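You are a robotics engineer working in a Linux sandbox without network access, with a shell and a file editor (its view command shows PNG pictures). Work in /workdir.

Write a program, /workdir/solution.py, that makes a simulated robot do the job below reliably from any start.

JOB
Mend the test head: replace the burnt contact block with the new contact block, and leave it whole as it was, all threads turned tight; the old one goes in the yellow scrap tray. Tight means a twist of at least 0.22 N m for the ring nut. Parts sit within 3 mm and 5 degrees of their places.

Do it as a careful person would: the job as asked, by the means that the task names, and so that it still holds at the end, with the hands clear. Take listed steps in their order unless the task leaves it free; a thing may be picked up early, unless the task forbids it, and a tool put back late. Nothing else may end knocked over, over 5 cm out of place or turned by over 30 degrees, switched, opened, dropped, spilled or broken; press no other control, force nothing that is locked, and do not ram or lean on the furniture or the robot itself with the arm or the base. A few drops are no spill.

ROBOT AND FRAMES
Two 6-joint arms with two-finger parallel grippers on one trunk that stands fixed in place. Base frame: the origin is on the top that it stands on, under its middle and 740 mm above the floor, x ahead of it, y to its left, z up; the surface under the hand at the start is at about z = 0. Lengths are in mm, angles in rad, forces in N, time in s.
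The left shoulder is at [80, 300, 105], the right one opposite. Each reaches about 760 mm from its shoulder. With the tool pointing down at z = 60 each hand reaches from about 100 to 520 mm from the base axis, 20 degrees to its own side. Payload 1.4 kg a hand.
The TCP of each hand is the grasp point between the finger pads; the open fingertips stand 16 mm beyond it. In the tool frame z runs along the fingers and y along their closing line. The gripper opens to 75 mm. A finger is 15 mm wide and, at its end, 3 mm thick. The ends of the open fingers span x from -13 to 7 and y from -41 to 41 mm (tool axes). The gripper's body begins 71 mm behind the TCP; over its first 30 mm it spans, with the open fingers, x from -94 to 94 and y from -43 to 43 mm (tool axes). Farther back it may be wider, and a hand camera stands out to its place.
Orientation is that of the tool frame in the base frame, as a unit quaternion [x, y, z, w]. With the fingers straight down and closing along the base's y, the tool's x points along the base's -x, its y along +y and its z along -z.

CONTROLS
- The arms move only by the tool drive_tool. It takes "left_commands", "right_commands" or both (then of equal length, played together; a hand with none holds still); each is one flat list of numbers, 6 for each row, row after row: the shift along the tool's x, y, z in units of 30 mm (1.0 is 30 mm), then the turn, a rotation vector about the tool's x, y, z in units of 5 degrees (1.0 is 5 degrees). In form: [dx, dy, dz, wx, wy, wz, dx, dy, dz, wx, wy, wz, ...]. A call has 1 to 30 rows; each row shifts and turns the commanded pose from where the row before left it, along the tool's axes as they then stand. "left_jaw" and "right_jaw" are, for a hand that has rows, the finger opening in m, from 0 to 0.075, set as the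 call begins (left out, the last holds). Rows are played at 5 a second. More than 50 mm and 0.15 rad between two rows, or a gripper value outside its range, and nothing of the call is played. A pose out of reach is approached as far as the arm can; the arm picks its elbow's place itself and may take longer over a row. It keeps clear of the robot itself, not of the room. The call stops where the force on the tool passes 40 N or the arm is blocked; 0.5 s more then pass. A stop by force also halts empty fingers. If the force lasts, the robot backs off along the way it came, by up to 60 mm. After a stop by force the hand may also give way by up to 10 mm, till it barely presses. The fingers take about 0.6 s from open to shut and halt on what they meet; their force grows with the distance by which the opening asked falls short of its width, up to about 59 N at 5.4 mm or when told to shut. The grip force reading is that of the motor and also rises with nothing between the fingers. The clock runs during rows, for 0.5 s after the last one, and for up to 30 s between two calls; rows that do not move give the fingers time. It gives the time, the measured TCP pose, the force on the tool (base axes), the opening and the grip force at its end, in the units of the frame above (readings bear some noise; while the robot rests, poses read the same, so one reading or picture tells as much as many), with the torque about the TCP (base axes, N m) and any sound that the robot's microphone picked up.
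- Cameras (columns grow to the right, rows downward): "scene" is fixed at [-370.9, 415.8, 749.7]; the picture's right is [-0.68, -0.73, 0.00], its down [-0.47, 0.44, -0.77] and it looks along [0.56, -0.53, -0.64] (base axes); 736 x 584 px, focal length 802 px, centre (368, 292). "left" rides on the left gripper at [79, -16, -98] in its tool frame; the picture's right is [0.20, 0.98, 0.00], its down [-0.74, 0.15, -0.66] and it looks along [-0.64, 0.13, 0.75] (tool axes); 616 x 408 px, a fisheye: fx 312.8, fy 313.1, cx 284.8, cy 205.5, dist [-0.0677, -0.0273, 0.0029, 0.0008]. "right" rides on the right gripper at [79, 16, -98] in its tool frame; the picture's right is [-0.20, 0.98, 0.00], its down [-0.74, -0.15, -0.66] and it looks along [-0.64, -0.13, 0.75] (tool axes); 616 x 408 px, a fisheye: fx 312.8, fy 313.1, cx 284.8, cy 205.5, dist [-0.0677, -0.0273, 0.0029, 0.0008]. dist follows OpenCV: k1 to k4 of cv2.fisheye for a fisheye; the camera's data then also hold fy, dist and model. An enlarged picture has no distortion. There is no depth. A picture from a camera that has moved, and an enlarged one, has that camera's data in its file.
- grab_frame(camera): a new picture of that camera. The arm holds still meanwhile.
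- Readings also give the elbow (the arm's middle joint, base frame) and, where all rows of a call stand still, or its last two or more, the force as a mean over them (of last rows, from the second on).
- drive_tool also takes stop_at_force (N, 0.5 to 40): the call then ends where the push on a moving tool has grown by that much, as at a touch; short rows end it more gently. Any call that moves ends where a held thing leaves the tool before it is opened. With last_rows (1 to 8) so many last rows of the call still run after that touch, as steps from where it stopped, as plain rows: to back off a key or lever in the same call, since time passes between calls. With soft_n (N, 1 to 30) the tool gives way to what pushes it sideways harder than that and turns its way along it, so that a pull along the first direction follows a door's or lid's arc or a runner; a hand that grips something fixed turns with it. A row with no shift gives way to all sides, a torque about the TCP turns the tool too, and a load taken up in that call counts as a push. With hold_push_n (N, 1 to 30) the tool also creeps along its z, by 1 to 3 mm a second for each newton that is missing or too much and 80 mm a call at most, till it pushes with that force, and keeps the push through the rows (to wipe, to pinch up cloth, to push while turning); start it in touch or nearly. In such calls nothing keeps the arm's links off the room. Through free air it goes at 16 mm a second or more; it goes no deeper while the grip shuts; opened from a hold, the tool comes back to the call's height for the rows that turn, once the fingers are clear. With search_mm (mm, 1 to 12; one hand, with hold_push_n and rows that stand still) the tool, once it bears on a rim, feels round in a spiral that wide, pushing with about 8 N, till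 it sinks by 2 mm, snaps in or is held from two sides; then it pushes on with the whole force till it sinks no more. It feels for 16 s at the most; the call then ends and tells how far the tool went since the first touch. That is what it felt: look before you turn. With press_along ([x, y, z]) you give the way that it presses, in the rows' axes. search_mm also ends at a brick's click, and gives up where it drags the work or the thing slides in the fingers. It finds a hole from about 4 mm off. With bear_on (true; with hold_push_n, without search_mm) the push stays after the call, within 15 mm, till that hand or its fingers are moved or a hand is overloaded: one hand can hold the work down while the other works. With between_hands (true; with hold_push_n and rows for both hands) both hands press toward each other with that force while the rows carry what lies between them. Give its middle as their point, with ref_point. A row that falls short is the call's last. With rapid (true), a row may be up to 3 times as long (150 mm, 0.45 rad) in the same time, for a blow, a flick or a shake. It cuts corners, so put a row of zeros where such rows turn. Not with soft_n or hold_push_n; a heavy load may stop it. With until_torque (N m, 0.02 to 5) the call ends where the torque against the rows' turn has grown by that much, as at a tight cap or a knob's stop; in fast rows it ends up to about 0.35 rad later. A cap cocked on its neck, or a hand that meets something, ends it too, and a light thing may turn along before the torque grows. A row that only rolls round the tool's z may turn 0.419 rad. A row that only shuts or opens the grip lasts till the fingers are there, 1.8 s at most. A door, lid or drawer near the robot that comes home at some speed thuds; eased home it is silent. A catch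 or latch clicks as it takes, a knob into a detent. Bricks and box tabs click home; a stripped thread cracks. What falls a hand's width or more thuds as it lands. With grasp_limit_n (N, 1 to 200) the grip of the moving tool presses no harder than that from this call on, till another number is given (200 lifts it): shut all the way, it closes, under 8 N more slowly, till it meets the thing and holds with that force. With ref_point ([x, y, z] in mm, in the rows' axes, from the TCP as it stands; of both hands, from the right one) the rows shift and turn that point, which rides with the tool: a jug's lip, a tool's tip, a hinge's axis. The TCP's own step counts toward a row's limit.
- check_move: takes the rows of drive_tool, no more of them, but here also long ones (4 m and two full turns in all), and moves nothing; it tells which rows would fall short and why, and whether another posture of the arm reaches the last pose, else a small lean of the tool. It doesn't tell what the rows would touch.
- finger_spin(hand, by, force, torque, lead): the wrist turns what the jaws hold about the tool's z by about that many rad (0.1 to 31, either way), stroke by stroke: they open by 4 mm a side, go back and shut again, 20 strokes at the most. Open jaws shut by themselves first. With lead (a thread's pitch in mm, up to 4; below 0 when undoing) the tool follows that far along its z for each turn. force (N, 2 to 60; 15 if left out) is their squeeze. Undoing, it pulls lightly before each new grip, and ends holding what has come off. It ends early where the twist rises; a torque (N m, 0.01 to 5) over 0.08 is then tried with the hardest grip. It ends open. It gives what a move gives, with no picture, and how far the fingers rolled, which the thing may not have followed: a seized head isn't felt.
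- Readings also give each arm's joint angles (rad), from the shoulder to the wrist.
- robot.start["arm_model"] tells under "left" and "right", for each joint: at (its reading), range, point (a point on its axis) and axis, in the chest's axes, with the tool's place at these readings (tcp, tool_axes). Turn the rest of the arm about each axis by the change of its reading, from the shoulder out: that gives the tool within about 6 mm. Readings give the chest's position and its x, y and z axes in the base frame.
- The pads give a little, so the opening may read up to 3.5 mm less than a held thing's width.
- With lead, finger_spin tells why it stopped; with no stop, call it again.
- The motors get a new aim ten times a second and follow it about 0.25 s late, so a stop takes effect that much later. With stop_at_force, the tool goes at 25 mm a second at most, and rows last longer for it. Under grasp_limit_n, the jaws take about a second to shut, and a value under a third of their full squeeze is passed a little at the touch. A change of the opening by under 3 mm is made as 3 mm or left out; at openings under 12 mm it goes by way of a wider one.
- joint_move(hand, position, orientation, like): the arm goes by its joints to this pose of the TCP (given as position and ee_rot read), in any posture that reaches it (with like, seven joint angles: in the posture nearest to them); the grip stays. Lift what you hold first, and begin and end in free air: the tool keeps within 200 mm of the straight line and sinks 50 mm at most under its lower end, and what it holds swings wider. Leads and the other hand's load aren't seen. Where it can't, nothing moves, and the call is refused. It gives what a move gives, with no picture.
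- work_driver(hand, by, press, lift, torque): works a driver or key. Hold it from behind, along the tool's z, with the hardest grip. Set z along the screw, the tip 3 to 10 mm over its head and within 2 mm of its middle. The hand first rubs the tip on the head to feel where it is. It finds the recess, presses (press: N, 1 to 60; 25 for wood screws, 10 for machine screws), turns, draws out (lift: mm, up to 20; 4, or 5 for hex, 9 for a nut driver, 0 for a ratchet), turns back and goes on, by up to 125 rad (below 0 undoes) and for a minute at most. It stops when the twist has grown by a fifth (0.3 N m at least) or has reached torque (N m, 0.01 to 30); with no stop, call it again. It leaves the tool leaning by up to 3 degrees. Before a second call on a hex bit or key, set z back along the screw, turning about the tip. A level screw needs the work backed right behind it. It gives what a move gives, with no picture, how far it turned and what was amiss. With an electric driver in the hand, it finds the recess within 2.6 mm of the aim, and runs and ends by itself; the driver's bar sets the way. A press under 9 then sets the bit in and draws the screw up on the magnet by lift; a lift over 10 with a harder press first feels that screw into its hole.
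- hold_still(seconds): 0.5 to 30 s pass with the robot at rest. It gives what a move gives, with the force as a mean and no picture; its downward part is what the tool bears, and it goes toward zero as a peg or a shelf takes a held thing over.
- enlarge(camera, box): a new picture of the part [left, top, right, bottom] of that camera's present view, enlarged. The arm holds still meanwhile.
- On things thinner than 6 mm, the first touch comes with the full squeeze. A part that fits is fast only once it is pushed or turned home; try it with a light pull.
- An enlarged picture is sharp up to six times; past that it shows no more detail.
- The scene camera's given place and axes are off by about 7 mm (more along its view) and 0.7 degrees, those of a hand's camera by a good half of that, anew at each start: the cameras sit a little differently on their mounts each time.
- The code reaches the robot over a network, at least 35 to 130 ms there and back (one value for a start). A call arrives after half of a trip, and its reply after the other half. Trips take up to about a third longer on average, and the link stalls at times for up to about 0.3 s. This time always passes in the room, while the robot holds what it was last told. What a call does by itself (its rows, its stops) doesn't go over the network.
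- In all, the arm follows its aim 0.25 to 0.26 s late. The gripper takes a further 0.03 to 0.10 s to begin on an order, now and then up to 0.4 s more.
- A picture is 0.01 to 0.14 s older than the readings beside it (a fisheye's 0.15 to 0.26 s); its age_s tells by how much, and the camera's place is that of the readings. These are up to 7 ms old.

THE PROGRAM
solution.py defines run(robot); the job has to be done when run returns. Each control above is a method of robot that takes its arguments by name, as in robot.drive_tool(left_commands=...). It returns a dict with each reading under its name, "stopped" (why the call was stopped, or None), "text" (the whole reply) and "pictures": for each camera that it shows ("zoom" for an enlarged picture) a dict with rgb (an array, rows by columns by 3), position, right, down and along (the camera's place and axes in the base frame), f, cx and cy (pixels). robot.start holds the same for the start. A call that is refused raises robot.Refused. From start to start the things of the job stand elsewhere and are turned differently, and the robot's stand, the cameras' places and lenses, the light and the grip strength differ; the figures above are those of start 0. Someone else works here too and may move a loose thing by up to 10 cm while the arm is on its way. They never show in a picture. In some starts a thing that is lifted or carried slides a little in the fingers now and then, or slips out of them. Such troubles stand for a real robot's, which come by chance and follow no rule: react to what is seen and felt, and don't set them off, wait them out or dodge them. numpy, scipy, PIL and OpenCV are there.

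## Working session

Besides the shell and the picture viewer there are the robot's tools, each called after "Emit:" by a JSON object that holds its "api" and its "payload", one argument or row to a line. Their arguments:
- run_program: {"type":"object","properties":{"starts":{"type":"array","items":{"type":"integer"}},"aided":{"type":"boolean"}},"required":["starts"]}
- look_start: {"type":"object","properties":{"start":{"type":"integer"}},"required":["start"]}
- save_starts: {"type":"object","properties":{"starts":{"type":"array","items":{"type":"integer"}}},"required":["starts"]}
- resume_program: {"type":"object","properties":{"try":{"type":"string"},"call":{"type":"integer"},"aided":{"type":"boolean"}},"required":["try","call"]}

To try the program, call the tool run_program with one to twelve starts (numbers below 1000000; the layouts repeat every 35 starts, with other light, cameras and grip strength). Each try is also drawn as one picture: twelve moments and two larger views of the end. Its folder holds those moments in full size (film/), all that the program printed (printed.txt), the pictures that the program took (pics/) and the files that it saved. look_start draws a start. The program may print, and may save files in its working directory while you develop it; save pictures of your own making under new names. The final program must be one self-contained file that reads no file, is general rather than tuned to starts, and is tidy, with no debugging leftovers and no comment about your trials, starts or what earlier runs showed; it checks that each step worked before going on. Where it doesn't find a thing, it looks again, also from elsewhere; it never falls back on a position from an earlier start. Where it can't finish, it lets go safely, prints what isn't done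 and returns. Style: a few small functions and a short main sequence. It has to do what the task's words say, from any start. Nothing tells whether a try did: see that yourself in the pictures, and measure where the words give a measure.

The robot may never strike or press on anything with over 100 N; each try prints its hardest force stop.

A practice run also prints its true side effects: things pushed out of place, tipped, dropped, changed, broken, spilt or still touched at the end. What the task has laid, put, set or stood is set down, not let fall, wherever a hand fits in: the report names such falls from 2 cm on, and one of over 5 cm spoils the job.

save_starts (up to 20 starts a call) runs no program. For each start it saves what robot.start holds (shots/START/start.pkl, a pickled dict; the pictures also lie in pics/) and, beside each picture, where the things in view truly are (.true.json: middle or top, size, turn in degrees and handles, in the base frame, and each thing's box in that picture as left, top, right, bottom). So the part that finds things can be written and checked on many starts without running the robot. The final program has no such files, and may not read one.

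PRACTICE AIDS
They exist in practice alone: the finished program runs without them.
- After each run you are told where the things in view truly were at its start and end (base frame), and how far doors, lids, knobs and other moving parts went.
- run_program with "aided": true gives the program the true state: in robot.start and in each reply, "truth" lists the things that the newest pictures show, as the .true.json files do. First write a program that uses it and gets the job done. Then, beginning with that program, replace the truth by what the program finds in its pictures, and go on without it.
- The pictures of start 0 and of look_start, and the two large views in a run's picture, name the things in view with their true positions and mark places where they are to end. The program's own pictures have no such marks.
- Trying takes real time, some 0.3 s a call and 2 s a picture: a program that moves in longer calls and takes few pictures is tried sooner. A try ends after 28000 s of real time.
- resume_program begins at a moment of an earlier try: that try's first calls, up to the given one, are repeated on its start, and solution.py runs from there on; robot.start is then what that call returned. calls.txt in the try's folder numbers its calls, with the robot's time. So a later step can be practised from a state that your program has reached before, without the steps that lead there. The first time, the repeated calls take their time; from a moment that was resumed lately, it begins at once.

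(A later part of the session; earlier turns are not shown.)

Emit:
{"api": "run_program", "payload": {
  "starts": [14,15,18,19,20,22,23,26,28,31,32,3]
}}

```text
start 14: the program ran to its end; ended at 327 s after 281 calls; force stops 0; side effects: none; picture: runs/034_start14/film.png
truly, at the start (base frame, mm): new contact block middle [228.0, 354.0, 10.0], turned 156.0 degrees; dust hood middle [175.0, 100.0, 66.0], turned -90.0 degrees; nest plate middle [455.0, -340.0, 9.0], turned -95.0 degrees; antistatic pad middle [155.0, 320.0, 4.0], turned -90.0 degrees; yellow scrap tray middle [218.0, -176.0, 11.0], turned -81.0 degrees; leaflet middle [467.0, 108.0, 133.0], turned -72.0 degrees
truly, at the end (base frame, mm): new contact block middle [228.0, 354.0, 10.0], turned 156.0 degrees; guide plate middle [175.0, 100.0, 62.0], turned -90.0 degrees; dust hood middle [284.0, 306.0, 32.0], turned -17.0 degrees; ring nut middle [175.0, 100.0, 53.0], turned -90.0 degrees; yellow scrap tray top [218.0, -176.0, 4.0], turned -81.0 degrees; antistatic pad middle [155.0, 320.0, 4.0], turned -90.0 degrees; nest plate middle [455.0, -340.0, 9.0], turned -95.0 degrees; yellow scrap tray middle [218.0, -176.0, 11.0], turned -81.0 degrees; leaflet middle [475.0, 110.0, 133.0], turned -74.0 degrees
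Stopped: the dust hood could not be brought to its place. Not done: take off the dust hood, take off

start 15: the program ran to its end; ended at 633 s after 486 calls; force stops 0; side effects: none; picture: runs/034_start15/film.png
truly, at the start (base frame, mm): new contact block middle [187.0, 228.0, 10.0], turned 65.0 degrees; dust hood middle [175.0, 100.0, 66.0], turned -90.0 degrees; yellow scrap tray top [147.0, -113.0, 4.0], turned -72.0 degrees; nest plate middle [455.0, -340.0, 9.0], turned -95.0 degrees; leaflet middle [485.0, 97.0, 133.0], turned -106.0 degrees; antistatic pad middle [155.0, 320.0, 4.0], turned -90.0 degrees; yellow scrap tray middle [147.0, -113.0, 11.0], turned -72.0 degrees
truly, at the end (base frame, mm): dust hood middle [174.0, 102.0, 66.0], turned -78.0 degrees; ring nut middle [175.0, 100.0, 53.0], turned -153.0 degrees; burnt contact block middle [148.0, -109.0, 14.0], turned 20.0 degrees; yellow scrap tray top [147.0, -113.0, 4.0], turned -72.0 degrees; antistatic pad middle [155.0, 320.0, 4.0], turned -90.0 degrees; nest plate middle [455.0, -340.0, 9.0], turned -95.0 degrees; yellow scrap tray middle [147.0, -113.0, 11.0], turned -72.0 degrees; leaflet middle [485.0, 97.0, 133.0], turned -106.0 degrees
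The test head is mended.

start 18: the program ran to its end; ended at 721 s after 512 calls; force stops 0; side effects: none; picture: runs/034_start18/film.png
truly, at the start (base frame, mm): new contact block middle [293.0, 277.0, 10.0], turned -3.0 degrees; dust hood middle [175.0, 100.0, 66.0], turned -90.0 degrees; yellow scrap tray top [142.0, -119.0, 4.0], turned -93.0 degrees; nest plate middle [455.0, -340.0, 9.0], turned -95.0 degrees; antistatic pad middle [155.0, 320.0, 4.0], turned -90.0 degrees; leaflet middle [490.0, -5.0, 133.0], turned -78.0 degrees; yellow scrap tray middle [142.0, -119.0, 11.0], turned -93.0 degrees
truly, at the end (base frame, mm): dust hood middle [174.0, 102.0, 66.0], turned -90.0 degrees; ring nut middle [175.0, 100.0, 53.0], turned -130.0 degrees; burnt contact block middle [144.0, -119.0, 14.0], turned 24.0 degrees; yellow scrap tray top [142.0, -118.0, 4.0], turned -93.0 degrees; antistatic pad middle [155.0, 320.0, 4.0], turned -90.0 degrees; nest plate middle [455.0, -340.0, 9.0], turned -95.0 degrees; yellow scrap tray middle [142.0, -118.0, 11.0], turned -93.0 degrees
The test head is mended.

start 19: the program ran to its end; ended at 393 s after 309 calls; force stops 0; side effects: none; picture: runs/034_start19/film.png
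truly, at the start (base frame, mm): new contact block middle [273.0, 301.0, 10.0], turned 125.0 degrees; dust hood middle [175.0, 100.0, 66.0], turned -90.0 degrees; yellow scrap tray top [221.0, -163.0, 4.0], turned -69.0 degrees; nest plate middle [455.0, -340.0, 9.0], turned -95.0 degrees; antistatic pad middle [155.0, 320.0, 4.0], turned -90.0 degrees; leaflet middle [462.0, 171.0, 133.0], turned -92.0 degrees; yellow scrap tray middle [221.0, -163.0, 11.0], turned -69.0 degrees
truly, at the end (base frame, mm): new contact block middle [343.0, 137.0, 10.0], turned -27.0 degrees; guide plate middle [205.0, -12.0, 6.0], turned -121.0 degrees; dust hood middle [279.0, 203.0, 32.0], turned -60.0 degrees; ring nut middle [263.0, 433.0, 16.0], turned -173.0 degrees; burnt contact block middle [221.0, -165.0, 14.0], turned 170.0 degrees; antistatic pad middle [155.0, 320.0, 4.0], turned -90.0 degrees; nest plate middle [455.0, -340.0, 9.0], turned -95.0 degrees; yellow scrap tray middle [221.0, -163.0, 11.0], turned -69.0 degrees; leaflet middle [462.0, 171.0, 133.0], turned -92.0 degrees
Stopped: the new contact block could not be brought to its place. Not done: put on the new contact b

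start 20: the program ran to its end; ended at 113 s after 58 calls; force stops 0; side effects: none; picture: runs/034_start20/film.png
truly, at the start (base frame, mm): new contact block middle [310.0, 76.0, 10.0], turned 0.0 degrees; dust hood middle [175.0, 100.0, 66.0], turned -90.0 degrees; yellow scrap tray top [154.0, -175.0, 4.0], turned -76.0 degrees; nest plate middle [455.0, -340.0, 9.0], turned -95.0 degrees; antistatic pad middle [155.0, 320.0, 4.0], turned -90.0 degrees; leaflet middle [484.0, 128.0, 133.0], turned -86.0 degrees; yellow scrap tray middle [154.0, -175.0, 11.0], turned -76.0 degrees
truly, at the end (base frame, mm): new contact block middle [310.0, 76.0, 10.0], turned 0.0 degrees; guide plate middle [175.0, 100.0, 62.0], turned -90.0 degrees; dust hood middle [216.0, 283.0, 31.0], turned -3.0 degrees; ring nut middle [175.0, 100.0, 53.0], turned -90.0 degrees; yellow scrap tray top [154.0, -175.0, 4.0], turned -76.0 degrees; antistatic pad middle [155.0, 320.0, 4.0], turned -90.0 degrees; nest plate middle [455.0, -340.0, 9.0], turned -95.0 degrees; leaflet middle [484.0, 128.0, 133.0], turned -86.0 degrees; yellow scrap tray middle [154.0, -175.0, 11.0], turned -76.0 degrees
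Stopped: the dust hood could not be brought to its place. Not done: take off the dust hood, take off
The hands are not clear yet: no way was found for the left arm.
The hands are not clear yet: no way was found for the left arm.
The hands are not clear yet: no way was found for the left arm.

start 22: the program ran to its end; ended at 715 s after 480 calls; force stops 0; side effects: none; picture: runs/034_start22/film.png
truly, at the start (base frame, mm): new contact block middle [233.0, 141.0, 10.0], turned -15.0 degrees; dust hood middle [175.0, -100.0, 66.0], turned -90.0 degrees; yellow scrap tray top [238.0, -269.0, 4.0], turned -84.0 degrees; yellow scrap tray middle [238.0, -269.0, 11.0], turned -84.0 degrees; leaflet middle [444.0, -151.0, 133.0], turned -89.0 degrees; nest plate middle [455.0, -540.0, 9.0], turned -95.0 degrees; antistatic pad middle [155.0, 120.0, 4.0], turned -90.0 degrees
truly, at the end (base frame, mm): new contact block middle [175.0, -100.0, 54.0], turned -90.0 degrees; guide plate middle [175.0, -100.0, 62.0], turned -90.0 degrees; dust hood middle [176.0, -98.0, 66.0], turned -90.0 degrees; ring nut middle [175.0, -100.0, 53.0], turned 112.0 degrees; burnt contact block middle [236.0, -272.0, 14.0], turned 156.0 degrees; yellow scrap tray top [238.0, -269.0, 4.0], turned -84.0 degrees; yellow scrap tray middle [238.0, -269.0, 11.0], turned -84.0 degrees; antistatic pad middle [155.0, 120.0, 4.0], turned -90.0 degrees; leaflet middle [444.0, -151.0, 133.0], turned -89.0 degrees
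Stopped: the dust hood could not be brought to its place. Not done: put on the dust hood.
The hands are not clear yet: no way was found for the right arm.
The hands are not clear yet: no way was found for the right arm.
The hands are not clear yet: no way was found for the right arm.

start 23: the program ran to its end; ended at 108 s after 58 calls; force stops 0; side effects: none; picture: runs/034_start23/film.png
truly, at the start (base frame, mm): new contact block middle [195.0, 350.0, 10.0], turned 39.0 degrees; dust hood middle [175.0, 200.0, 66.0], turned -90.0 degrees; yellow scrap tray top [159.0, 11.0, 4.0], turned -62.0 degrees; leaflet middle [403.0, 300.0, 133.0], turned -76.0 degrees; nest plate middle [455.0, -240.0, 9.0], turned -95.0 degrees; antistatic pad middle [155.0, 420.0, 4.0], turned -90.0 degrees; yellow scrap tray middle [159.0, 11.0, 11.0], turned -62.0 degrees
truly, at the end (base frame, mm): new contact block middle [195.0, 350.0, 10.0], turned 39.0 degrees; dust hood middle [175.0, 198.0, 66.0], turned -86.0 degrees; yellow scrap tray top [159.0, 11.0, 4.0], turned -62.0 degrees; leaflet middle [403.0, 300.0, 133.0], turned -76.0 degrees; yellow scrap tray middle [159.0, 11.0, 11.0], turned -62.0 degrees; antistatic pad middle [155.0, 420.0, 4.0], turned -90.0 degrees; nest plate middle [455.0, -240.0, 9.0], turned -95.0 degrees
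Stopped: the dust hood could not be brought to its place. Not done: take off the dust hood, take off
The hands are not clear yet: no way was found for the left arm.
The hands are not clear yet: no way was found for the left arm.
The hands are not clear yet: no way was found for the left arm.

start 26: the program ran to its end; ended at 297 s after 201 calls; force stops 0; side effects: none; picture: runs/034_start26/film.png
truly, at the start (base frame, mm): new contact block middle [280.0, 70.0, 10.0], turned -150.0 degrees; dust hood middle [175.0, 50.0, 66.0], turned -90.0 degrees; yellow scrap tray top [171.0, -193.0, 4.0], turned -100.0 degrees; nest plate middle [455.0, -390.0, 9.0], turned -95.0 degrees; yellow scrap tray middle [171.0, -193.0, 11.0], turned -100.0 degrees; leaflet middle [481.0, -25.0, 133.0], turned -84.0 degrees
truly, at the end (base frame, mm): new contact block middle [280.0, 70.0, 10.0], turned -150.0 degrees; guide plate middle [277.0, 328.0, 24.0], turned 7.0 degrees; dust hood middle [257.0, 197.0, 32.0], turned 64.0 degrees; ring nut middle [315.0, 320.0, 16.0], turned -119.0 degrees; burnt contact block middle [175.0, 50.0, 54.0], turned -88.0 degrees; yellow scrap tray top [171.0, -193.0, 4.0], turned -100.0 degrees; antistatic pad middle [155.0, 270.0, 4.0], turned -90.0 degrees; nest plate middle [455.0, -390.0, 9.0], turned -95.0 degrees; yellow scrap tray middle [171.0, -193.0, 11.0], turned -100.0 degrees
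Stopped: the guide plate was not found. Not done: take off the guide plate, scrap the burnt contact

start 28: the program ran to its end; ended at 586 s after 362 calls; force stops 0; side effects: none; picture: runs/034_start28/film.png
truly, at the start (base frame, mm): new contact block middle [278.0, 185.0, 10.0], turned 92.0 degrees; dust hood middle [175.0, 0.0, 66.0], turned -90.0 degrees; nest plate middle [455.0, -440.0, 9.0], turned -95.0 degrees; leaflet middle [482.0, -82.0, 133.0], turned -83.0 degrees; yellow scrap tray middle [191.0, -249.0, 11.0], turned -105.0 degrees; antistatic pad middle [155.0, 220.0, 4.0], turned -90.0 degrees
truly, at the end (base frame, mm): new contact block middle [175.0, 0.0, 54.0], turned -90.0 degrees; guide plate middle [175.0, 0.0, 62.0], turned -90.0 degrees; dust hood middle [268.0, -118.0, 32.0], turned -102.0 degrees; ring nut middle [175.0, 0.0, 53.0], turned 175.0 degrees; burnt contact block middle [189.0, -249.0, 14.0], turned -105.0 degrees; yellow scrap tray top [191.0, -249.0, 4.0], turned -105.0 degrees; yellow scrap tray middle [191.0, -249.0, 11.0], turned -105.0 degrees; leaflet middle [482.0, -82.0, 133.0], turned -83.0 degrees; antistatic pad middle [155.0, 220.0, 4.0], turned -90.0 degrees; nest plate middle [455.0, -440.0, 9.0], turned -95.0 degrees
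Stopped: the dust hood could not be brought to its place. Not done: put on the dust hood.
The hands are not clear yet: no way was found for the right arm.
The hands are not clear yet: no way was found for the right arm.
The hands are not clear yet: no way was found for the right arm.

start 31: the program ran to its end; ended at 106 s after 106 calls; force stops 0; side effects: none; picture: runs/034_start31/film.png
truly, at the start (base frame, mm): new contact block middle [287.0, 139.0, 10.0], turned -26.0 degrees; dust hood middle [175.0, 100.0, 66.0], turned -90.0 degrees; yellow scrap tray top [204.0, -176.0, 4.0], turned -119.0 degrees; nest plate middle [455.0, -340.0, 9.0], turned -95.0 degrees; antistatic pad middle [155.0, 320.0, 4.0], turned -90.0 degrees; yellow scrap tray middle [204.0, -176.0, 11.0], turned -119.0 degrees; leaflet middle [489.0, 55.0, 133.0], turned -77.0 degrees
truly, at the end (base frame, mm): new contact block middle [287.0, 139.0, 10.0], turned -26.0 degrees; guide plate middle [175.0, 100.0, 62.0], turned -90.0 degrees; dust hood middle [379.0, 278.0, 33.0], turned 149.0 degrees; ring nut middle [175.0, 100.0, 53.0], turned -90.0 degrees; antistatic pad middle [155.0, 320.0, 4.0], turned -90.0 degrees; nest plate middle [455.0, -340.0, 9.0], turned -95.0 degrees; yellow scrap tray middle [204.0, -176.0, 11.0], turned -119.0 degrees
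Stopped: the dust hood could not be brought to its place. Not done: take off the dust hood, take off

start 32: the program ran to its end; ended at 646 s after 436 calls; force stops 0; side effects: none; picture: runs/034_start32/film.png
truly, at the start (base frame, mm): new contact block middle [264.0, 234.0, 10.0], turned -95.0 degrees; dust hood middle [175.0, 100.0, 66.0], turned -90.0 degrees; yellow scrap tray top [168.0, -193.0, 4.0], turned -77.0 degrees; nest plate middle [455.0, -340.0, 9.0], turned -95.0 degrees; antistatic pad middle [155.0, 320.0, 4.0], turned -90.0 degrees; yellow scrap tray middle [168.0, -193.0, 11.0], turned -77.0 degrees; leaflet middle [495.0, 81.0, 133.0], turned -81.0 degrees
truly, at the end (base frame, mm): dust hood middle [175.0, 100.0, 66.0], turned -87.0 degrees; ring nut middle [175.0, 100.0, 53.0], turned -84.0 degrees; burnt contact block middle [167.0, -196.0, 14.0], turned 75.0 degrees; yellow scrap tray top [168.0, -193.0, 4.0], turned -77.0 degrees; antistatic pad middle [155.0, 320.0, 4.0], turned -90.0 degrees; nest plate middle [455.0, -340.0, 9.0], turned -95.0 degrees; yellow scrap tray middle [168.0, -193.0, 11.0], turned -77.0 degrees; leaflet middle [495.0, 81.0, 133.0], turned -81.0 degrees
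The test head is mended.

start 3: the program ran to its end; ended at 581 s after 396 calls; force stops 0; side effects: none; picture: runs/034_start3/film.png
truly, at the start (base frame, mm): new contact block middle [186.0, -59.0, 10.0], turned 54.0 degrees; dust hood middle [175.0, 100.0, 66.0], turned -90.0 degrees; yellow scrap tray top [225.0, -195.0, 4.0], turned -68.0 degrees; nest plate middle [455.0, -340.0, 9.0], turned -95.0 degrees; antistatic pad middle [155.0, 320.0, 4.0], turned -90.0 degrees; yellow scrap tray middle [225.0, -195.0, 11.0], turned -68.0 degrees; leaflet middle [415.0, 82.0, 133.0], turned -93.0 degrees
truly, at the end (base frame, mm): new contact block middle [175.0, 100.0, 54.0], turned -90.0 degrees; guide plate middle [175.0, 100.0, 62.0], turned -90.0 degrees; dust hood middle [174.0, 98.0, 66.0], turned -88.0 degrees; ring nut middle [175.0, 100.0, 53.0], turned 47.0 degrees; burnt contact block middle [225.0, -198.0, 14.0], turned 171.0 degrees; yellow scrap tray top [225.0, -195.0, 4.0], turned -68.0 degrees; leaflet middle [415.0, 82.0, 133.0], turned -93.0 degrees; nest plate middle [455.0, -340.0, 9.0], turned -95.0 degrees; antistatic pad middle [155.0, 320.0, 4.0], turned -90.0 degrees; yellow scrap tray middle [225.0, -195.0, 11.0], turned -68.0 degrees
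Stopped: the dust hood could not be brought to its place. Not done: put on the dust hood.
The hands are not clear yet: no way was found for the left arm.
The hands are not clear yet: no way was found for the left arm.
The hands are not clear yet: no way was found for the left arm.
```

```bash
cd /workdir/dev; for d in ../runs/034_start*; do echo "--- $(basename $d)"; grep -E "INJECT|TROUBLE|Stopped|Error|odd" $d/log.txt | sed 's/^\[\([0-9]*\) [0-9]*\]/\1/; s/TROUBLE //; s/\[[0-9.]*, [0-9.]*\]$//' | grep -v "has left the fingers" | cut -c1-100 | awk '{k=$0; sub(/^[0-9]+ /,"",k); if(k==p){n++}else{if(n)print "   x"n; n=0; print}; p=k} END{if(n)print "   x"n}' | head -14; done
```

```text
--- 034_start14
36 INJECT dust hood [90.  83.7 59.3] y8.3 t0.2
54 the fingers did not get down beside the dust hood 
70 the dust hood is no longer there 
89 the fingers did not close on the dust hood 
   x8
258 the dust hood is no longer there 
277 the fingers did not close on the dust hood 
277 Stopped: the dust hood could not be brought to its place. Not done: take off the dust hood, take
--- 034_start15
35 INJECT dust hood [124.9 157.9  38. ] y-0.5 t0.6
135 INJECT ring nut [211.5 199.8  68.5] y164.1 t0.8
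208 INJECT burnt contact block [ -28.7 -215.5   39.2] y109.2 t0.6
308 INJECT ring nut [124.5 297.1  11.7] y-150.6 t2.5
385 INJECT dust hood [120.5 158.3  10.7] y-60.7 t1.6
394    odd drive_tool {'left hand out of reach, approached as far as the arm can': 'row 3 (row 3: jo
397    odd drive_tool {'left hand out of reach, approached as far as the arm can': 'row 1 (row 1: jo
   x15
442 the dust hood does not go on 
--- 034_start18
142 INJECT burnt contact block [ 127.6 -153.3   61.6] y100.7 t1.4
210 INJECT new contact block [ 0.1 -2.1 77.3] y-0.3 t0.6
225 the new contact block is no longer there 
241 no hand can take the new contact block 
257 the new contact block is no longer there 
289 something is in the way of the new contact block 
367 INJECT guide plate [-0.  -1.2 69.3] y-0.2 t0.3
--- 034_start19
147 INJECT burnt contact block [ -11.2 -226.2   58.8] y-90.9 t2.4
239 INJECT new contact block [65.3 19.3 76.5] y33.5 t0.9
246 no hand can take the new contact block 
   x12
306 Stopped: the new contact block could not be brought to its place. Not done: put on the new conta
--- 034_start20
37 INJECT dust hood [48.  73.  81.3] y22.9 t0.3
43 no way was found for the left arm 
   x25
55 Stopped: the dust hood could not be brought to its place. Not done: take off the dust hood, take 
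56 no way was found for the left arm 
   x2
--- 034_start22
88 INJECT ring nut [ 51.2 -53.8  79. ] y96.5 t0.5
101 no hand can take the ring nut 
233 INJECT new contact block [ 2.1 -1.3 75.7] y0.1 t0.6
248 no hand can take the new contact block 
   x3
459 INJECT dust hood [ 0.4 -2.2 78.4] y0.5 t0.3
465 no way was found for the right arm 
   x25
477 Stopped: the dust hood could not be brought to its place. Not done: put on the dust hood.
478 no way was found for the right arm 
   x2
--- 034_start23
35 INJECT dust hood [ 0.   0.1 53.5] y0.0 t0.4
43 no way was found for the left arm 
   x25
55 Stopped: the dust hood could not be brought to its place. Not done: take off the dust hood, take 
56 no way was found for the left arm 
   x2
--- 034_start26
112 INJECT guide plate [ 63.5 326.8  48.4] y99.5 t0.5
198 Stopped: the guide plate was not found. Not done: take off the guide plate, scrap the burnt cont
--- 034_start28
115 INJECT guide plate [123.6 -30.5  51.9] y79.6 t0.4
341 INJECT dust hood [ 72.  -91.6  78.1] y-8.9 t1.2
347 no way was found for the right arm 
   x25
359 Stopped: the dust hood could not be brought to its place. Not done: put on the dust hood.
360 no way was found for the right arm 
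   x2
--- 034_start3
101 INJECT ring nut [60.7 81.6 56.4] y74.0 t1.0
375 INJECT dust hood [-6.1 -0.  88.6] y-0.0 t0.7
381 no way was found for the left arm 
   x25
393 Stopped: the dust hood could not be brought to its place. Not done: put on the dust hood.
394 no way was found for the left arm 
   x2
--- 034_start31
36 INJECT dust hood [158.5 268.   37.2] y-2.0 t0.9
43 no hand can take the dust hood 
   x12
103 Stopped: the dust hood could not be brought to its place. Not done: take off the dust hood, take
--- 034_start32
92 INJECT ring nut [131.4  18.1  48.1] y-59.9 t0.4
241 INJECT new contact block [101.9 150.2  54.6] y79.4 t19.0
```

```bash
cd /workdir/dev; sed -n '/INJECT/,$p' ../runs/034_start20/log.txt | cut -c1-130 | head -8;  sed -n 36,46p ../runs/034_start20/calls.txt | tr '\n' ';'; echo; sed -n '/INJECT/,$p' ../runs/034_start14/log.txt | cut -c1-130 | grep -v Trying| head -26; sed -n '/INJECT/,$p' ../runs/034_start31/log.txt | cut -c1-130 | head -6; sed -n '/INJECT new/,$p' ../runs/034_start19/log.txt | cut -c1-130 | head -6
```

```text
[37 35] INJECT dust hood [48.  73.  81.3] y22.9 t0.3
[38 39] TROUBLE the dust hood has left the fingers [0.0, 74.9]
[38 39] Trying again: the dust hood has left the fingers.
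[43 50] TROUBLE no way was found for the left arm [54.0, 74.9]
[43 50] TROUBLE no way was found for the left arm [54.0, 74.9]
[43 50] Trying again: no way was found for the left arm.
[44 54] TROUBLE no way was found for the left arm [70.1, 74.9]
[44 54] TROUBLE no way was found for the left arm [70.1, 74.9]
36 36.0 s drive_tool;37 37.0 s drive_tool;38 38.9 s drive_tool;39 40.1 s drive_tool;40 41.4 s drive_tool;41 44.1 s drive_tool;42 46.7 s drive_tool;43 49.5 s drive_tool;44 54.2 s drive_tool;45 59.0 s drive_tool;46 62.8 s drive_tool;
[36 34] INJECT dust hood [90.  83.7 59.3] y8.3 t0.2
[37 39] TROUBLE the dust hood has left the fingers [0.0, 74.9]
[41 44]   travel left [257.1 175.1 154.1] y-32.4 t0.2 miss [ 0.1 -1.4  0.1] cost 0.7 rank 0
[43 45]   spot dust hood True [286.5 161.9   1.5] y9.5 t5.4 m0.60 #10
[44 45]  grasp dust hood left [ 0.8 -0.8 62.9] y-45.0 t7.5 clear 106
[46 48]   travel left [281.7 162.4 100.7] y-35.2 t2.6 miss [0.1 0.1 1.4] cost 0.0 rank 0
[48 49]   spot dust hood True [280.3 165.9  19.4] y9.3 t12.2 m0.58 #11
[54 56] TROUBLE the fingers did not get down beside the dust hood [41.0, 74.9]
[57 59]   travel left [281.1 164.7 121.8] y-31.7 t1.4 miss [1.5 0.7 7.4] cost 0.4 rank 0
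[59 60]   spot dust hood True [287.3 153.4  28. ] y8.6 t21.0 m0.62 #12
[61 61]  grasp dust hood left [ 1.7 -3.  62.3] y-60.0 t22.5 clear 95
[63 64]   travel left [275.9 166.9 123.1] y-50.5 t1.0 miss [1.4 0.1 0.7] cost 0.0 rank 0
[65 65]   spot dust hood True [296.2 130.9  23.6] y-175.8 t79.6 m0.55 #13
[66 65]  grasp dust hood left [ 0.   6.4 60.4] y90.0 t45.0 clear 120
[68 69]   travel left [291.  191.2  75.5] y-85.6 t33.8 miss [-2.   0.1  1.1] cost 0.0 rank 0
[70 70]   spot dust hood False [296.2 130.9  23.6] y-175.8 t79.6 m0.55 #14
[70 70] TROUBLE the dust hood is no longer there [54.0, 74.9]
[73 76]   travel left [295.2 130.4 117.6] y-35.9 t0.8 miss [-0.5  1.  -1. ] cost 0.4 rank 0
[75 77]   spot dust hood True [282.1 167.7  20.9] y-176.1 t13.8 m0.62 #15
[77 79]  grasp dust hood left [-2.2  0.6 62.7] y165.0 t15.0 clear 105
[79 81]   travel left [272.4 175.4 116.8] y-12.2 t5.5 miss [ 0.6  0.1 -0.5] cost 0.0 rank 0
[81 82]   spot dust hood True [286.8 173.8  14.6] y-175.5 t16.5 m0.78 #16
[88 90]   shut 0.0
[89 91] TROUBLE the fingers did not close on the dust hood [53.5, 74.9]
[92 95]   travel left [287.  173.3 111.3] y-28.5 t0.6 miss [0.4 0.3 1.7] cost 0.4 rank 0
[94 96]   spot dust hood True [303.2 200.8  25.6] y-175.0 t21.3 m0.55 #17
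[36 35] INJECT dust hood [158.5 268.   37.2] y-2.0 t0.9
[37 42] TROUBLE the dust hood has left the fingers [0.0, 75.1]
[37 42] Trying again: the dust hood has left the fingers.
[41 49]   travel left [320.9 378.6 132.2] y16.3 t0.3 miss [ 0.1 -1.9  1.2] cost 0.7 rank 0
[43 50]   spot dust hood True [381.7 279.2  20.2] y-0.1 t2.3 m0.94 #10
[43 50] TROUBLE no hand can take the dust hood [54.0, 75.1]
[239 318] INJECT new contact block [65.3 19.3 76.5] y33.5 t0.9
[240 328] TROUBLE the new contact block has left the fingers [0.0, 39.5]
[240 328] Trying again: the new contact block has left the fingers.
[244 332]   travel left [235.4 111.4 172.2] y-47.5 t0.2 miss [-0.   2.5 -0.2] cost 2.0 rank 0
[246 333]   spot new contact block True [342.8 135.7  -0.7] y64.7 t4.2 m0.87 #28
[246 333] TROUBLE no hand can take the new contact block [54.0, 39.5]
```

```bash
cd /workdir/dev; wc -l src/*; cat build.sh mk.sh sum.sh; cat src/a_head.py src/b_vision.py
```

```text
  234 src/a_head.py
  234 src/b_vision.py
  204 src/c_arm.py
  181 src/d_cell.py
  157 src/e_find.py
  493 src/f_steps.py
 1503 total
#!/bin/bash
cat /workdir/dev/src/[a-z]_*.py > /workdir/dev/sol.py
#!/bin/bash
# mk.sh "args for wrap.main"
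/workdir/dev/build.sh
cat > /workdir/solution.py <<F
import sys; sys.path.insert(0,'/workdir/dev')
import wrap
def run(robot): wrap.main(robot,$1)
F
#!/bin/bash
# sum.sh RUN : troubles and oddities of each start
for d in /workdir/runs/$1_start*; do echo "--- $(basename $d) $(grep -c 'held' $d/log.txt) looks; $(tail -1 $d/log.txt)"; grep -E "INJECT|TROUBLE|Stopped|Error|odd|stop:|tighten|not clear" $d/log.txt | grep -v "torque grew" | sed 's/   odd drive_tool//; s/approached as far as the arm can//' | cut -c1-${3:-140} | head -${2:-12}; done
"""Mend the test head: take off hood, ring nut and guide plate, swap the contact block, put all back.

Lengths are in mm, angles in rad, poses are 4 x 4 matrices (or stacks of them) in the base frame.
Things are found by fitting their outlines in the pictures. The hand's camera sees the work and the
fingers together, so every fine move is made relative to what that picture shows.
"""
from dataclasses import dataclass
from functools import partial

import cv2
import numpy as np
from numpy.linalg import inv, norm
from scipy.spatial.transform import Rotation


class Trouble(Exception):
    """A step went wrong and may be tried again."""


class Unfinished(Exception):
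    """A step keeps going wrong."""


# ---------------------------------------------------------------- poses

def shift(x=0.0, y=0.0, z=0.0):
    offset = np.stack(np.broadcast_arrays(x, y, z), -1)
    pose = np.tile(np.eye(4), offset.shape[:-1] + (1, 1))
    pose[..., :3, 3] = offset
    return pose


def turn(x=0.0, y=0.0, z=0.0):
    vector = np.stack(np.broadcast_arrays(x, y, z), -1).astype(float)
    pose = np.tile(np.eye(4), vector.shape[:-1] + (1, 1))
    matrices = Rotation.from_rotvec(vector.reshape(-1, 3)).as_matrix()
    pose[..., :3, :3] = matrices.reshape(vector.shape[:-1] + (3, 3))
    return pose


def apply(pose, points):
    """The points (n x 3) of the pose's own frame in the frame that the pose stands in."""
    return np.asarray(points, float) @ np.swapaxes(pose[..., :3, :3], -1, -2) + pose[..., None, :3, 3]


def step_between(start, end):
    """Shift and rotation vector from start to end, in the axes of start."""
    step = inv(start) @ end
    return np.r_[step[:3, 3], Rotation.from_matrix(step[:3, :3]).as_rotvec()]


def stepped(pose, step):
    return pose @ shift(*step[:3]) @ turn(*step[3:])


def attitude(pose):
    return shift(*-pose[:3, 3]) @ pose


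def yaw_of(pose):
    return np.arctan2(pose[..., 1, 0] - pose[..., 0, 1], pose[..., 0, 0] + pose[..., 1, 1])


def tilt_of(pose):
    return np.arccos(np.clip(pose[..., 2, 2], -1, 1))


def wrap(angle):
    return (angle + np.pi) % (2 * np.pi) - np.pi


def circle(count):
    return np.arange(count) * 2 * np.pi / count


def combinations(*values):
    return [grid.ravel() for grid in np.meshgrid(*values)]


def to_line(points, start, end):
    """The distance of the points from the line between start and end."""
    line, offset = np.subtract(end, start), points - start
    share = np.clip((offset * line).sum(-1) / (line * line).sum(-1), 0, 1)
    return norm(offset - share[..., None] * line, axis=-1)


DOWN = turn(y=np.pi)


# ---------------------------------------------------------------- the things of the job

def disc(radius, z, x=0.0, y=0.0):
    angles = circle(48)
    return np.c_[x + radius * np.cos(angles), y + radius * np.sin(angles), np.full(48, z)]


def box(xs, ys, zs, fillet=0.0):
    corners = np.array([(x, y, z) for x in xs for y in ys for z in zs], float)
    if not fillet:
        return corners
    arc = np.linspace(0, np.pi / 2, 6)
    octant = np.array([(np.cos(u) * np.cos(v), np.sin(u) * np.cos(v), np.sin(v)) for u in arc for v in arc])
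    outward = np.sign(corners - corners.mean(0))
    return (corners[:, None] + outward[:, None] * (octant - 1) * fillet).reshape(-1, 3)


def fingers(width):
    """The outlines of both fingers in the tool frame."""
    edges = []
    for side in (1, -1):
        tip, middle, root = ([(back, side * (width / 2 + inset), z), (front, side * (width / 2 + inset), z),
                              (front, side * (width / 2 + thickness), z)]
                             for z, back, front, inset, thickness in
                             ((16, -6.2, 6, 0, 2.75), (-10.1, -26.2, 6.4, 0, 7), (-30, -47.2, 6.1, 2.2, 15.5)))
        edges += [(np.array(tip + middle), 'dark', '!dark'), (np.array(middle + root), 'dark', '!dark')]
    return edges


def hand_points(width):
    """Points on the underside of fingers, gripper and camera in the tool frame."""
    levels = ((16, (-6, 6), width / 2 + 3), (-10, (-27, 7), width / 2 + 7), (-30, (-48, -20, 7), width / 2 + 16),
              (-55, (-94, -60, -25, 7), width / 2 + 28), (-71, (-94, -47, 0, 47), 43), (-84, (94,), 43))
    return np.array([(x, side * y, z) for z, xs, y in levels for x in xs for side in (-1, 0, 1)])


def hand_balls(width, outward):
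    """The hand as balls: their middles in the tool frame and their radii."""
    finger = [(-3, -1, 4, 15), (-2, 7, -32, 17), (-4, 15, -65, 18), (-70, 6, -55, 30)]
    return np.array([(x, side * (y + width / 2), z, radius) for x, y, z, radius in finger for side in (-1, 1)]
                    + [(84, -19 * outward, -105, 22), (-54, 0, -82, 50)])


def moved(edges, pose):
    return [(apply(pose, corners), inside, outside) for corners, inside, outside in edges]


@dataclass(eq=False)
class Thing:
    """A thing's own frame lies under its middle, with the head's axes when it sits in its place."""
    name: str
    colour: str
    edges: list                 # convex bodies or flat marks: (corners, colour inside, colour outside)
    footprint: tuple            # half length, half width and the radius that is added around them
    height: float
    yaws: int = 1               # in so many turns its outline is tried; 1 for what looks alike all round
    seat: float = 0.0           # the height of its foot on the head
    waist: float = 0.0          # the height over its foot at which it is gripped
    width: float = 0.0          # the diameter that is gripped; 0 for the blocks, taken across either side
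    falls: tuple = ()           # the turns that lay it on its other faces
    most_pitch: float = np.pi   # how far from its axis the fingers may come at it
    pose: np.ndarray = None

    @property
    def body(self):
        return np.concatenate([corners for corners, _, _ in self.edges])

    @property
    def middle(self):
        return apply(self.pose, [(0, 0, self.height / 2)])[0]

    @property
    def top(self):
        return apply(self.pose, np.r_[self.body, [(0, 0, self.height)]])[:, 2].max()

    @property
    def upright(self):
        return tilt_of(self.pose) < .5

    @property
    def opening(self):
        return np.clip(self.width + 20, HALF_OPEN, OPEN)

    def lowest(self, poses):
        return apply(poses, self.body)[..., 2].min(-1)


UPSIDE_DOWN, ON_ITS_SIDE = turn(x=np.pi), turn(x=np.pi / 2)


def faces(outline, height, colour, slot=()):
    """The marks on the bottom and the top of a part that goes on the dowels."""
    holes = [disc(3.45, 0, 4, -11), disc(2.45, 0, 4, 11), *slot]
    marks = [(outline, 'crease', colour)] + [(hole, 'hole', colour) for hole in holes]
    return marks + moved(marks, shift(z=height))


def contact_block(name, colour):
    edges = [(box((-12, 12), (-17, 17), (0, 12)), colour, '!' + colour),
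             *faces(box((-12, 12), (-17, 17), (0,)), 12, colour)]
    falls = (UPSIDE_DOWN, *ON_ITS_SIDE @ turn(z=circle(4)))
    return Thing(name, colour, edges, (12, 17, 0), 21, yaws=12, seat=44, waist=6, falls=falls)


def guide_plate():
    edges = [(np.r_[disc(24, 0), disc(24, 9)], 'amber', '!amber'),
             *faces(disc(24, 0), 9, 'amber', [box((-10.25, -6.75), (-13.5, 13.5), (0,))])]
    return Thing('guide plate', 'amber', edges, (0, 0, 24), 9, yaws=24, seat=56, waist=4.5, width=48,
                 falls=(UPSIDE_DOWN,))


def ring_nut():
    edges = [(disc(21.1, 31), '!blue', 'blue'), (disc(21.1, 27), '!blue', 'blue'), (disc(25, 0), '!blue', 'blue'),
             (np.r_[disc(28.8, 0), disc(29, 29.8), disc(28, 31)], 'blue', '!blue')]
    return Thing('ring nut', 'blue', edges, (0, 0, 29), 31, seat=38.2, waist=18, width=58,
                 falls=(UPSIDE_DOWN, ON_ITS_SIDE))


def dust_hood():
    edges = [(np.r_[disc(10.5, 42.6), disc(10.5, 64), disc(10, 64.5)], 'red', '!red'),
             (np.r_[disc(34, 0), disc(34, 41.6), disc(33, 42.6)], 'red', '!red')]
    return Thing('dust hood', 'red', edges, (0, 0, 34), 65, seat=34, waist=54, width=21,
                 falls=(ON_ITS_SIDE,), most_pitch=.8)


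def test_head():
    edges = [(box((-50, -44), (-14, 14), (34.2,)), 'orange', 'pale'),
             (box((-55, 55), (-60, 60), (3, 34), 4.2), 'pale', 'table'),
             (box((-45, 45), (-78, 78), (0, 3)), 'pale', 'table')]
    return Thing('test head', 'pale', edges, (62, 60, 0), 34)


def dowels():
    return Thing('dowels', 'pale', [(np.r_[disc(24, 0), disc(24, 10), disc(18, 31)], 'pale', 'pale')], (0, 0, 20), 31, seat=34)


def scrap_tray():
    edges = [(box((-60, 60), (-47.5, 47.5), (0, 22), 3), 'yellow', '!yellow')]
    return Thing('scrap tray', 'yellow', edges, (60, 48, 0), 22, yaws=12)


OPEN, HALF_OPEN = 75, 54
FINGERTIPS = 6                  # so many of the hand's points, the first, are its fingertips
THREAD_PITCH = 1.5
LEAFLET_FOOT, LEAFLET_SLOPE, LEAFLET_HEIGHT, LEAFLET_HALF_WIDTH = -96.5, 1.715, 265, 210


# ---------------------------------------------------------------- pictures

TABLE_RGB = np.array([78, 120, 118], np.float32)
COLOURS = {                     # ranges of hue (degrees), saturation and value once the table looks like TABLE_RGB
    'table': (160, 198, .22, .6, .12, 1), 'pale': (0, 360, 0, .24, .27, 1), 'dark': (0, 360, 0, .3, 0, .29),
    'red': (-15, 12, .4, 1, .1, 1), 'orange': (10, 32, .5, 1, .4, 1), 'brown': (8, 40, .3, .68, .1, .55),
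    'amber': (28, 48, .55, 1, .18, 1), 'yellow': (44, 62, .5, 1, .18, 1), 'green': (105, 152, .45, 1, .1, 1),
    'blue': (200, 245, .3, 1, .1, 1)}


def hsv(image):
    return cv2.split(cv2.cvtColor(image.astype(np.float32) / 255, cv2.COLOR_RGB2HSV))


def colour_gains(picture):
    """The factors that undo a camera's brightness and colour cast, judged by the table."""
    image = cv2.GaussianBlur(picture['rgb'].astype(np.float32), (0, 0), 1)
    hue, saturation, value = hsv(image)
    table = (hue > 145) & (hue < 205) & (saturation > .2) & (value > .15)
    return TABLE_RGB / np.median(image[table], 0) if table.sum() > 2000 else np.ones(3, np.float32)


class View:
    """A picture with its camera. `screens` lists convex bodies that stand before what is looked for."""

    def __init__(self, picture, gains, correction=np.eye(4)):
        self.image = cv2.GaussianBlur(picture['rgb'].astype(np.float32), (0, 0), .8) * gains
        self.hsv = hsv(self.image)
        self.focal = np.array([picture['f'], picture.get('fy', picture['f'])])
        self.centre = np.array([picture['cx'], picture['cy']]) - .5
        self.fisheye = picture.get('dist')
        axes = np.array([picture['right'], picture['down'], picture['along']], float).T
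        self.pose = correction @ shift(*picture['position']) @ turn(*Rotation.from_matrix(axes).as_rotvec())
        self.eye = self.pose[:3, 3]
        self.screens, self.masks = [], {}

    def flatten(self, points):
        local = (points - self.eye) @ self.pose[:3, :3]
        return local[..., :2] / np.maximum(local[..., 2:], 1e-3)

    def bend(self, angle):
        return angle * (1 + sum(k * angle ** (2 * i + 2) for i, k in enumerate(self.fisheye)))

    def pixels(self, points):
        flat = self.flatten(points)
        if self.fisheye is not None:
            radius = norm(flat, axis=-1, keepdims=True) + 1e-9
            flat = flat / radius * np.where(radius < 3.5, self.bend(np.arctan(radius)), 9)
        return flat * self.focal + self.centre

    def point_at(self, pixel, z):
        """Where the pixel's ray is at the height z."""
        flat = (pixel - self.centre) / self.focal
        if self.fisheye is not None:
            radius, angles = norm(flat) + 1e-9, np.linspace(0, 1.3, 400)
            flat = flat / radius * np.tan(np.interp(radius, self.bend(angles), angles))
        ray = self.pose[:3, :3] @ np.r_[flat, 1]
        return self.eye + ray * (z - self.eye[2]) / min(ray[2], -1e-3)

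    def mask(self, colour):
        if colour[0] == '!':
            return 1 - self.mask(colour[1:])
        if colour not in self.masks:
            (hue, saturation, value), (h0, h1, s0, s1, v0, v1) = self.hsv, COLOURS[colour]
            self.masks[colour] = (((hue - h0) % 360 <= h1 - h0) & (saturation >= s0) & (saturation <= s1)
                                  & (value >= v0) & (value <= v1 + (v1 == 1))).astype(np.float32)
        return self.masks[colour]

    def shows(self, colour, points):
        """For each of the points (m x n x 3): 1 where the picture has that colour, else 0."""
        return sample(self.mask(colour), self.pixels(points))

    def hull(self, points):
        """The silhouette of a convex body: its corners' numbers and their places in an undistorted picture."""
        flat = self.flatten(points) * self.focal[0]
        order = cv2.convexHull(flat.astype(np.float32), returnPoints=False).ravel()
        return order, flat[order]


def sample(image, pixels):
    return cv2.remap(image, np.clip(pixels, -9, 9999).astype(np.float32), None, cv2.INTER_LINEAR)


def depth_in(hull, points):
    """How far the points lie within the silhouette."""
    rim = np.roll(hull, -1, 0) - hull
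    offset = points[:, None] - hull
    return ((offset[..., 1] * rim[:, 0] - offset[..., 0] * rim[:, 1]) / (norm(rim, axis=1) + 1e-9)).min(1)


def faces_away(mark, middle, eye):
    """Whether a flat mark on a body with that middle is turned away from the eye."""
    normal = np.cross(mark[1] - mark[0], mark[2] - mark[0])
    sight = (eye - mark[0]) / norm(eye - mark[0])
    return normal @ sight * np.sign(normal @ (mark[0] - middle)) < .2 * norm(normal)


def outline(view, pose, edges):
    """Points along the outlines that can be seen, with the direction and the outline's number of each."""
    screens = [view.hull(body)[1] for body in view.screens]
    hulls = [view.hull(apply(pose, corners)) for corners, _, _ in edges]
    eye, found = apply(inv(pose), [view.eye])[0], []
    for number, ((corners, inside, outside), (order, hull)) in enumerate(zip(edges, hulls)):
        is_mark = inside in ('hole', 'crease')
        if is_mark and faces_away(corners, edges[0][0].mean(0), eye):
            continue
        sides = np.roll(hull, -1, 0) - hull
        ends = np.r_[0, np.cumsum(norm(sides, axis=1))]
        count = int(np.clip(ends[-1] / 5, 10, 250))
        along = np.interp((np.arange(count) + .5) / count * ends[-1], ends, np.arange(len(ends)))
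        side, share = along.astype(int) % len(order), along[:, None] % 1
        places, visible = hull[side] + share * sides[side], np.full(count, True)
        for screen in screens:
            visible &= depth_in(screen, places) < -3
        for other, (_, *colours) in enumerate(edges):       # bodies of a colour merge, openings narrow each other
            if other != number and colours == [inside, outside] and not is_mark:
                depth = depth_in(hulls[other][1], places)
                visible &= depth > 0 if inside[0] == '!' else depth < -3
        first, last = corners[order[side]], corners[np.roll(order, -1)[side]]
        direction = (last - first) / (norm(last - first, axis=1, keepdims=True) + 1e-9)
        found.append(np.c_[first + share * (last - first), direction, np.full(count, number)][visible])
    found = np.concatenate(found)
    pixels = view.pixels(apply(pose, found[:, :3]))
    found = found[((pixels > 4) & (pixels < np.array(view.image.shape[1::-1]) - 5)).all(1)]
    return found[:, :3], found[:, 3:6], found[:, 6].astype(int)


def edge_scores(view, lines, inside, outside):
    """How much each place on these lines of pixels looks like that edge; four pixels at each end drop out."""
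    def sides(values):
        count = values.shape[1] - 8
        return [sum(values[:, i:i + count] for i in range(first, first + 4)) / 4 for first in (0, 5)]

    before, after = sides(sample(view.mask(outside), lines))
    if inside in ('hole', 'crease'):
        dim, bright = sides(np.log(sample(view.image, lines).max(2) + 8))
        if inside == 'hole':
            return np.tanh((bright - dim) / .2) * (after > .4)
        return np.tanh(abs(bright - dim) / .1) * np.minimum(before, after) * (lines.shape[1] < 28)
    before = sides(sample(view.mask(inside), lines))[0]
    return np.minimum(before, after) + .1 * (before + after - 2)


def find_edges(view, pixels, along, numbers, edges, reach):
    """Look across the outline for its edge within reach: the places, their normals and whether one was found."""
    normals = np.c_[along[:, 1], -along[:, 0]]
    offsets = np.arange(-reach - 4, reach + 5)
    lines = pixels[:, None] + normals[:, None] * offsets[:, None]
    scores = np.zeros((len(pixels), 2 * reach + 1))
    for number in np.unique(numbers):
        scores[numbers == number] = edge_scores(view, lines[numbers == number], *edges[number][1:])
    best = np.argmax(scores - .25 * abs(offsets[4:-4]) / reach, 1)
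    places = pixels + normals * (best - reach)[:, None]
    fine = np.arange(-3.5, 3.6, .5)
    for _ in range(2):
        line = places[:, None] + normals[:, None] * fine[:, None]
        profile = sum(sample(view.image, line + along[:, None] * side) for side in (-1.5, 0, 1.5))
        contrast = profile[:, -2:].mean(1) - profile[:, :2].mean(1)
        slope = np.maximum(np.einsum('ijk,ik->ij', np.diff(profile, axis=1), contrast), 0) ** 2
        places = places + normals * ((slope * (fine[1:] - .25)).sum(1) / (slope.sum(1) + 1e-9))[:, None]
    return places, normals, scores[np.arange(len(pixels)), best] > .55


def fit(view, start, edges, spread, reaches=(30, 20, 12, 6, 4, 3)):
    """The pose near start that lays the outlines on the picture, and how well they match, from 0 to 1.

    spread tells how far the pose may be from start: three shifts and three turns in its own axes.
    """
    pose, stiffness = start, np.array(spread, float) ** -2
    nudges = np.array([stepped(np.eye(4), 1e-4 * axis) for axis in np.eye(6)])
    for reach in reaches:
        points, directions, numbers = outline(view, pose, edges)
        if len(points) < 10:
            return pose, 0.0
        pixels = view.pixels(apply(pose, points))
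        along = view.pixels(apply(pose, points + .1 * directions)) - pixels
        along /= norm(along, axis=1, keepdims=True) + 1e-12
        places, normals, found = find_edges(view, pixels, along, numbers, edges, reach)
        for tolerance in np.maximum(reach * np.array([.7, .35, .18]), .6):
            misses = ((view.pixels(apply(pose, points)) - places) * normals).sum(-1)
            slopes = (((view.pixels(apply(pose @ nudges, points)) - places) * normals).sum(-1) - misses) / 1e-4
            weighted = slopes * found / (1 + (misses / tolerance) ** 2) ** 2 / max(reach / 3, 1) ** 2
            pull = weighted @ misses + stiffness * step_between(start, pose)
            pose = stepped(pose, -np.linalg.solve(weighted @ slopes.T + np.diag(stiffness), pull))
    matches = found & (abs(misses) < 1.2)
    counted = [n for n in np.unique(numbers) if edges[n][1] != 'crease']
    weights = [np.sqrt(np.sum(numbers == n)) for n in counted]
    return pose, np.average([matches[numbers == n].mean() for n in counted], weights=weights) if counted else 0.0


def blobs(view, thing):
    """The middle pixel of each patch that has the thing's colour and roughly its size."""
    mask = cv2.morphologyEx(view.mask(thing.colour).round().astype(np.uint8), cv2.MORPH_CLOSE, np.ones((3, 3)))
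    _, _, stats, centres = cv2.connectedComponentsWithStats(mask)
    found = []
    for area, centre in zip(stats[1:, cv2.CC_STAT_AREA], centres[1:]):
        if area >= 40:
            silhouette = cv2.convexHull(view.pixels(view.point_at(centre, 20) + thing.body).astype(np.float32))
            if .12 < area / (cv2.contourArea(silhouette) + 1) < 3.5:
                found.append(centre)
    return found


def is_printed(view, pixel, leaflet):
    """Whether the pixel lies on the leaflet, which shows the parts in their colours."""
    ends = apply(inv(leaflet), [view.eye, view.point_at(pixel, 0)])
    near, far = ends[:, 0] - LEAFLET_FOOT - ends[:, 2] / LEAFLET_SLOPE
    crossing = ends[0] + (ends[1] - ends[0]) * near / (near - far)
    return near < 0 < far and abs(crossing[1]) < LEAFLET_HALF_WIDTH + 15


def leaflet_score(views, poses):
    """For each pose of the leaflet: how well the pictures show paper on it and bare table along its foot."""
    across = np.linspace(-1, 1, 15) * (LEAFLET_HALF_WIDTH - 12)
    paper = [(LEAFLET_FOOT + z / LEAFLET_SLOPE, y, z) for z in (8, 25, 70, 150, 240) for y in across]
    beside = [(LEAFLET_FOOT + z / LEAFLET_SLOPE, side * (LEAFLET_HALF_WIDTH + 15), z)
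              for z in (10, 30, 50, 70, 90) for side in (-1, 1)]
    table = beside + [(LEAFLET_FOOT - gap, y, 0) for gap in (8, 25) for y in across]
    paper, table = apply(poses, paper), apply(poses, table)
    return sum((view.shows('pale', paper) * .3 - view.shows('table', paper)).sum(1)
               + (view.shows('table', table) * .6).sum(1) for view in views)


def find_leaflet(views):
    """A search over the table in front of the robot, from coarse to fine."""
    best = np.array([450.0, 0, 0])
    for span, counts in (((160, 450, .5), (17, 31, 11)), ((30, 45, .1), (13, 13, 11))):
        grid = np.meshgrid(*[np.linspace(-s, s, n) for s, n in zip(span, counts)])
        x, y, yaw = (best + np.stack(grid, -1).reshape(-1, 3)).T
        number = np.argmax(leaflet_score(views, shift(x, y) @ turn(z=yaw)))
        best = np.array([x[number], y[number], yaw[number]])
    return shift(*best[:2]) @ turn(z=best[2])
```

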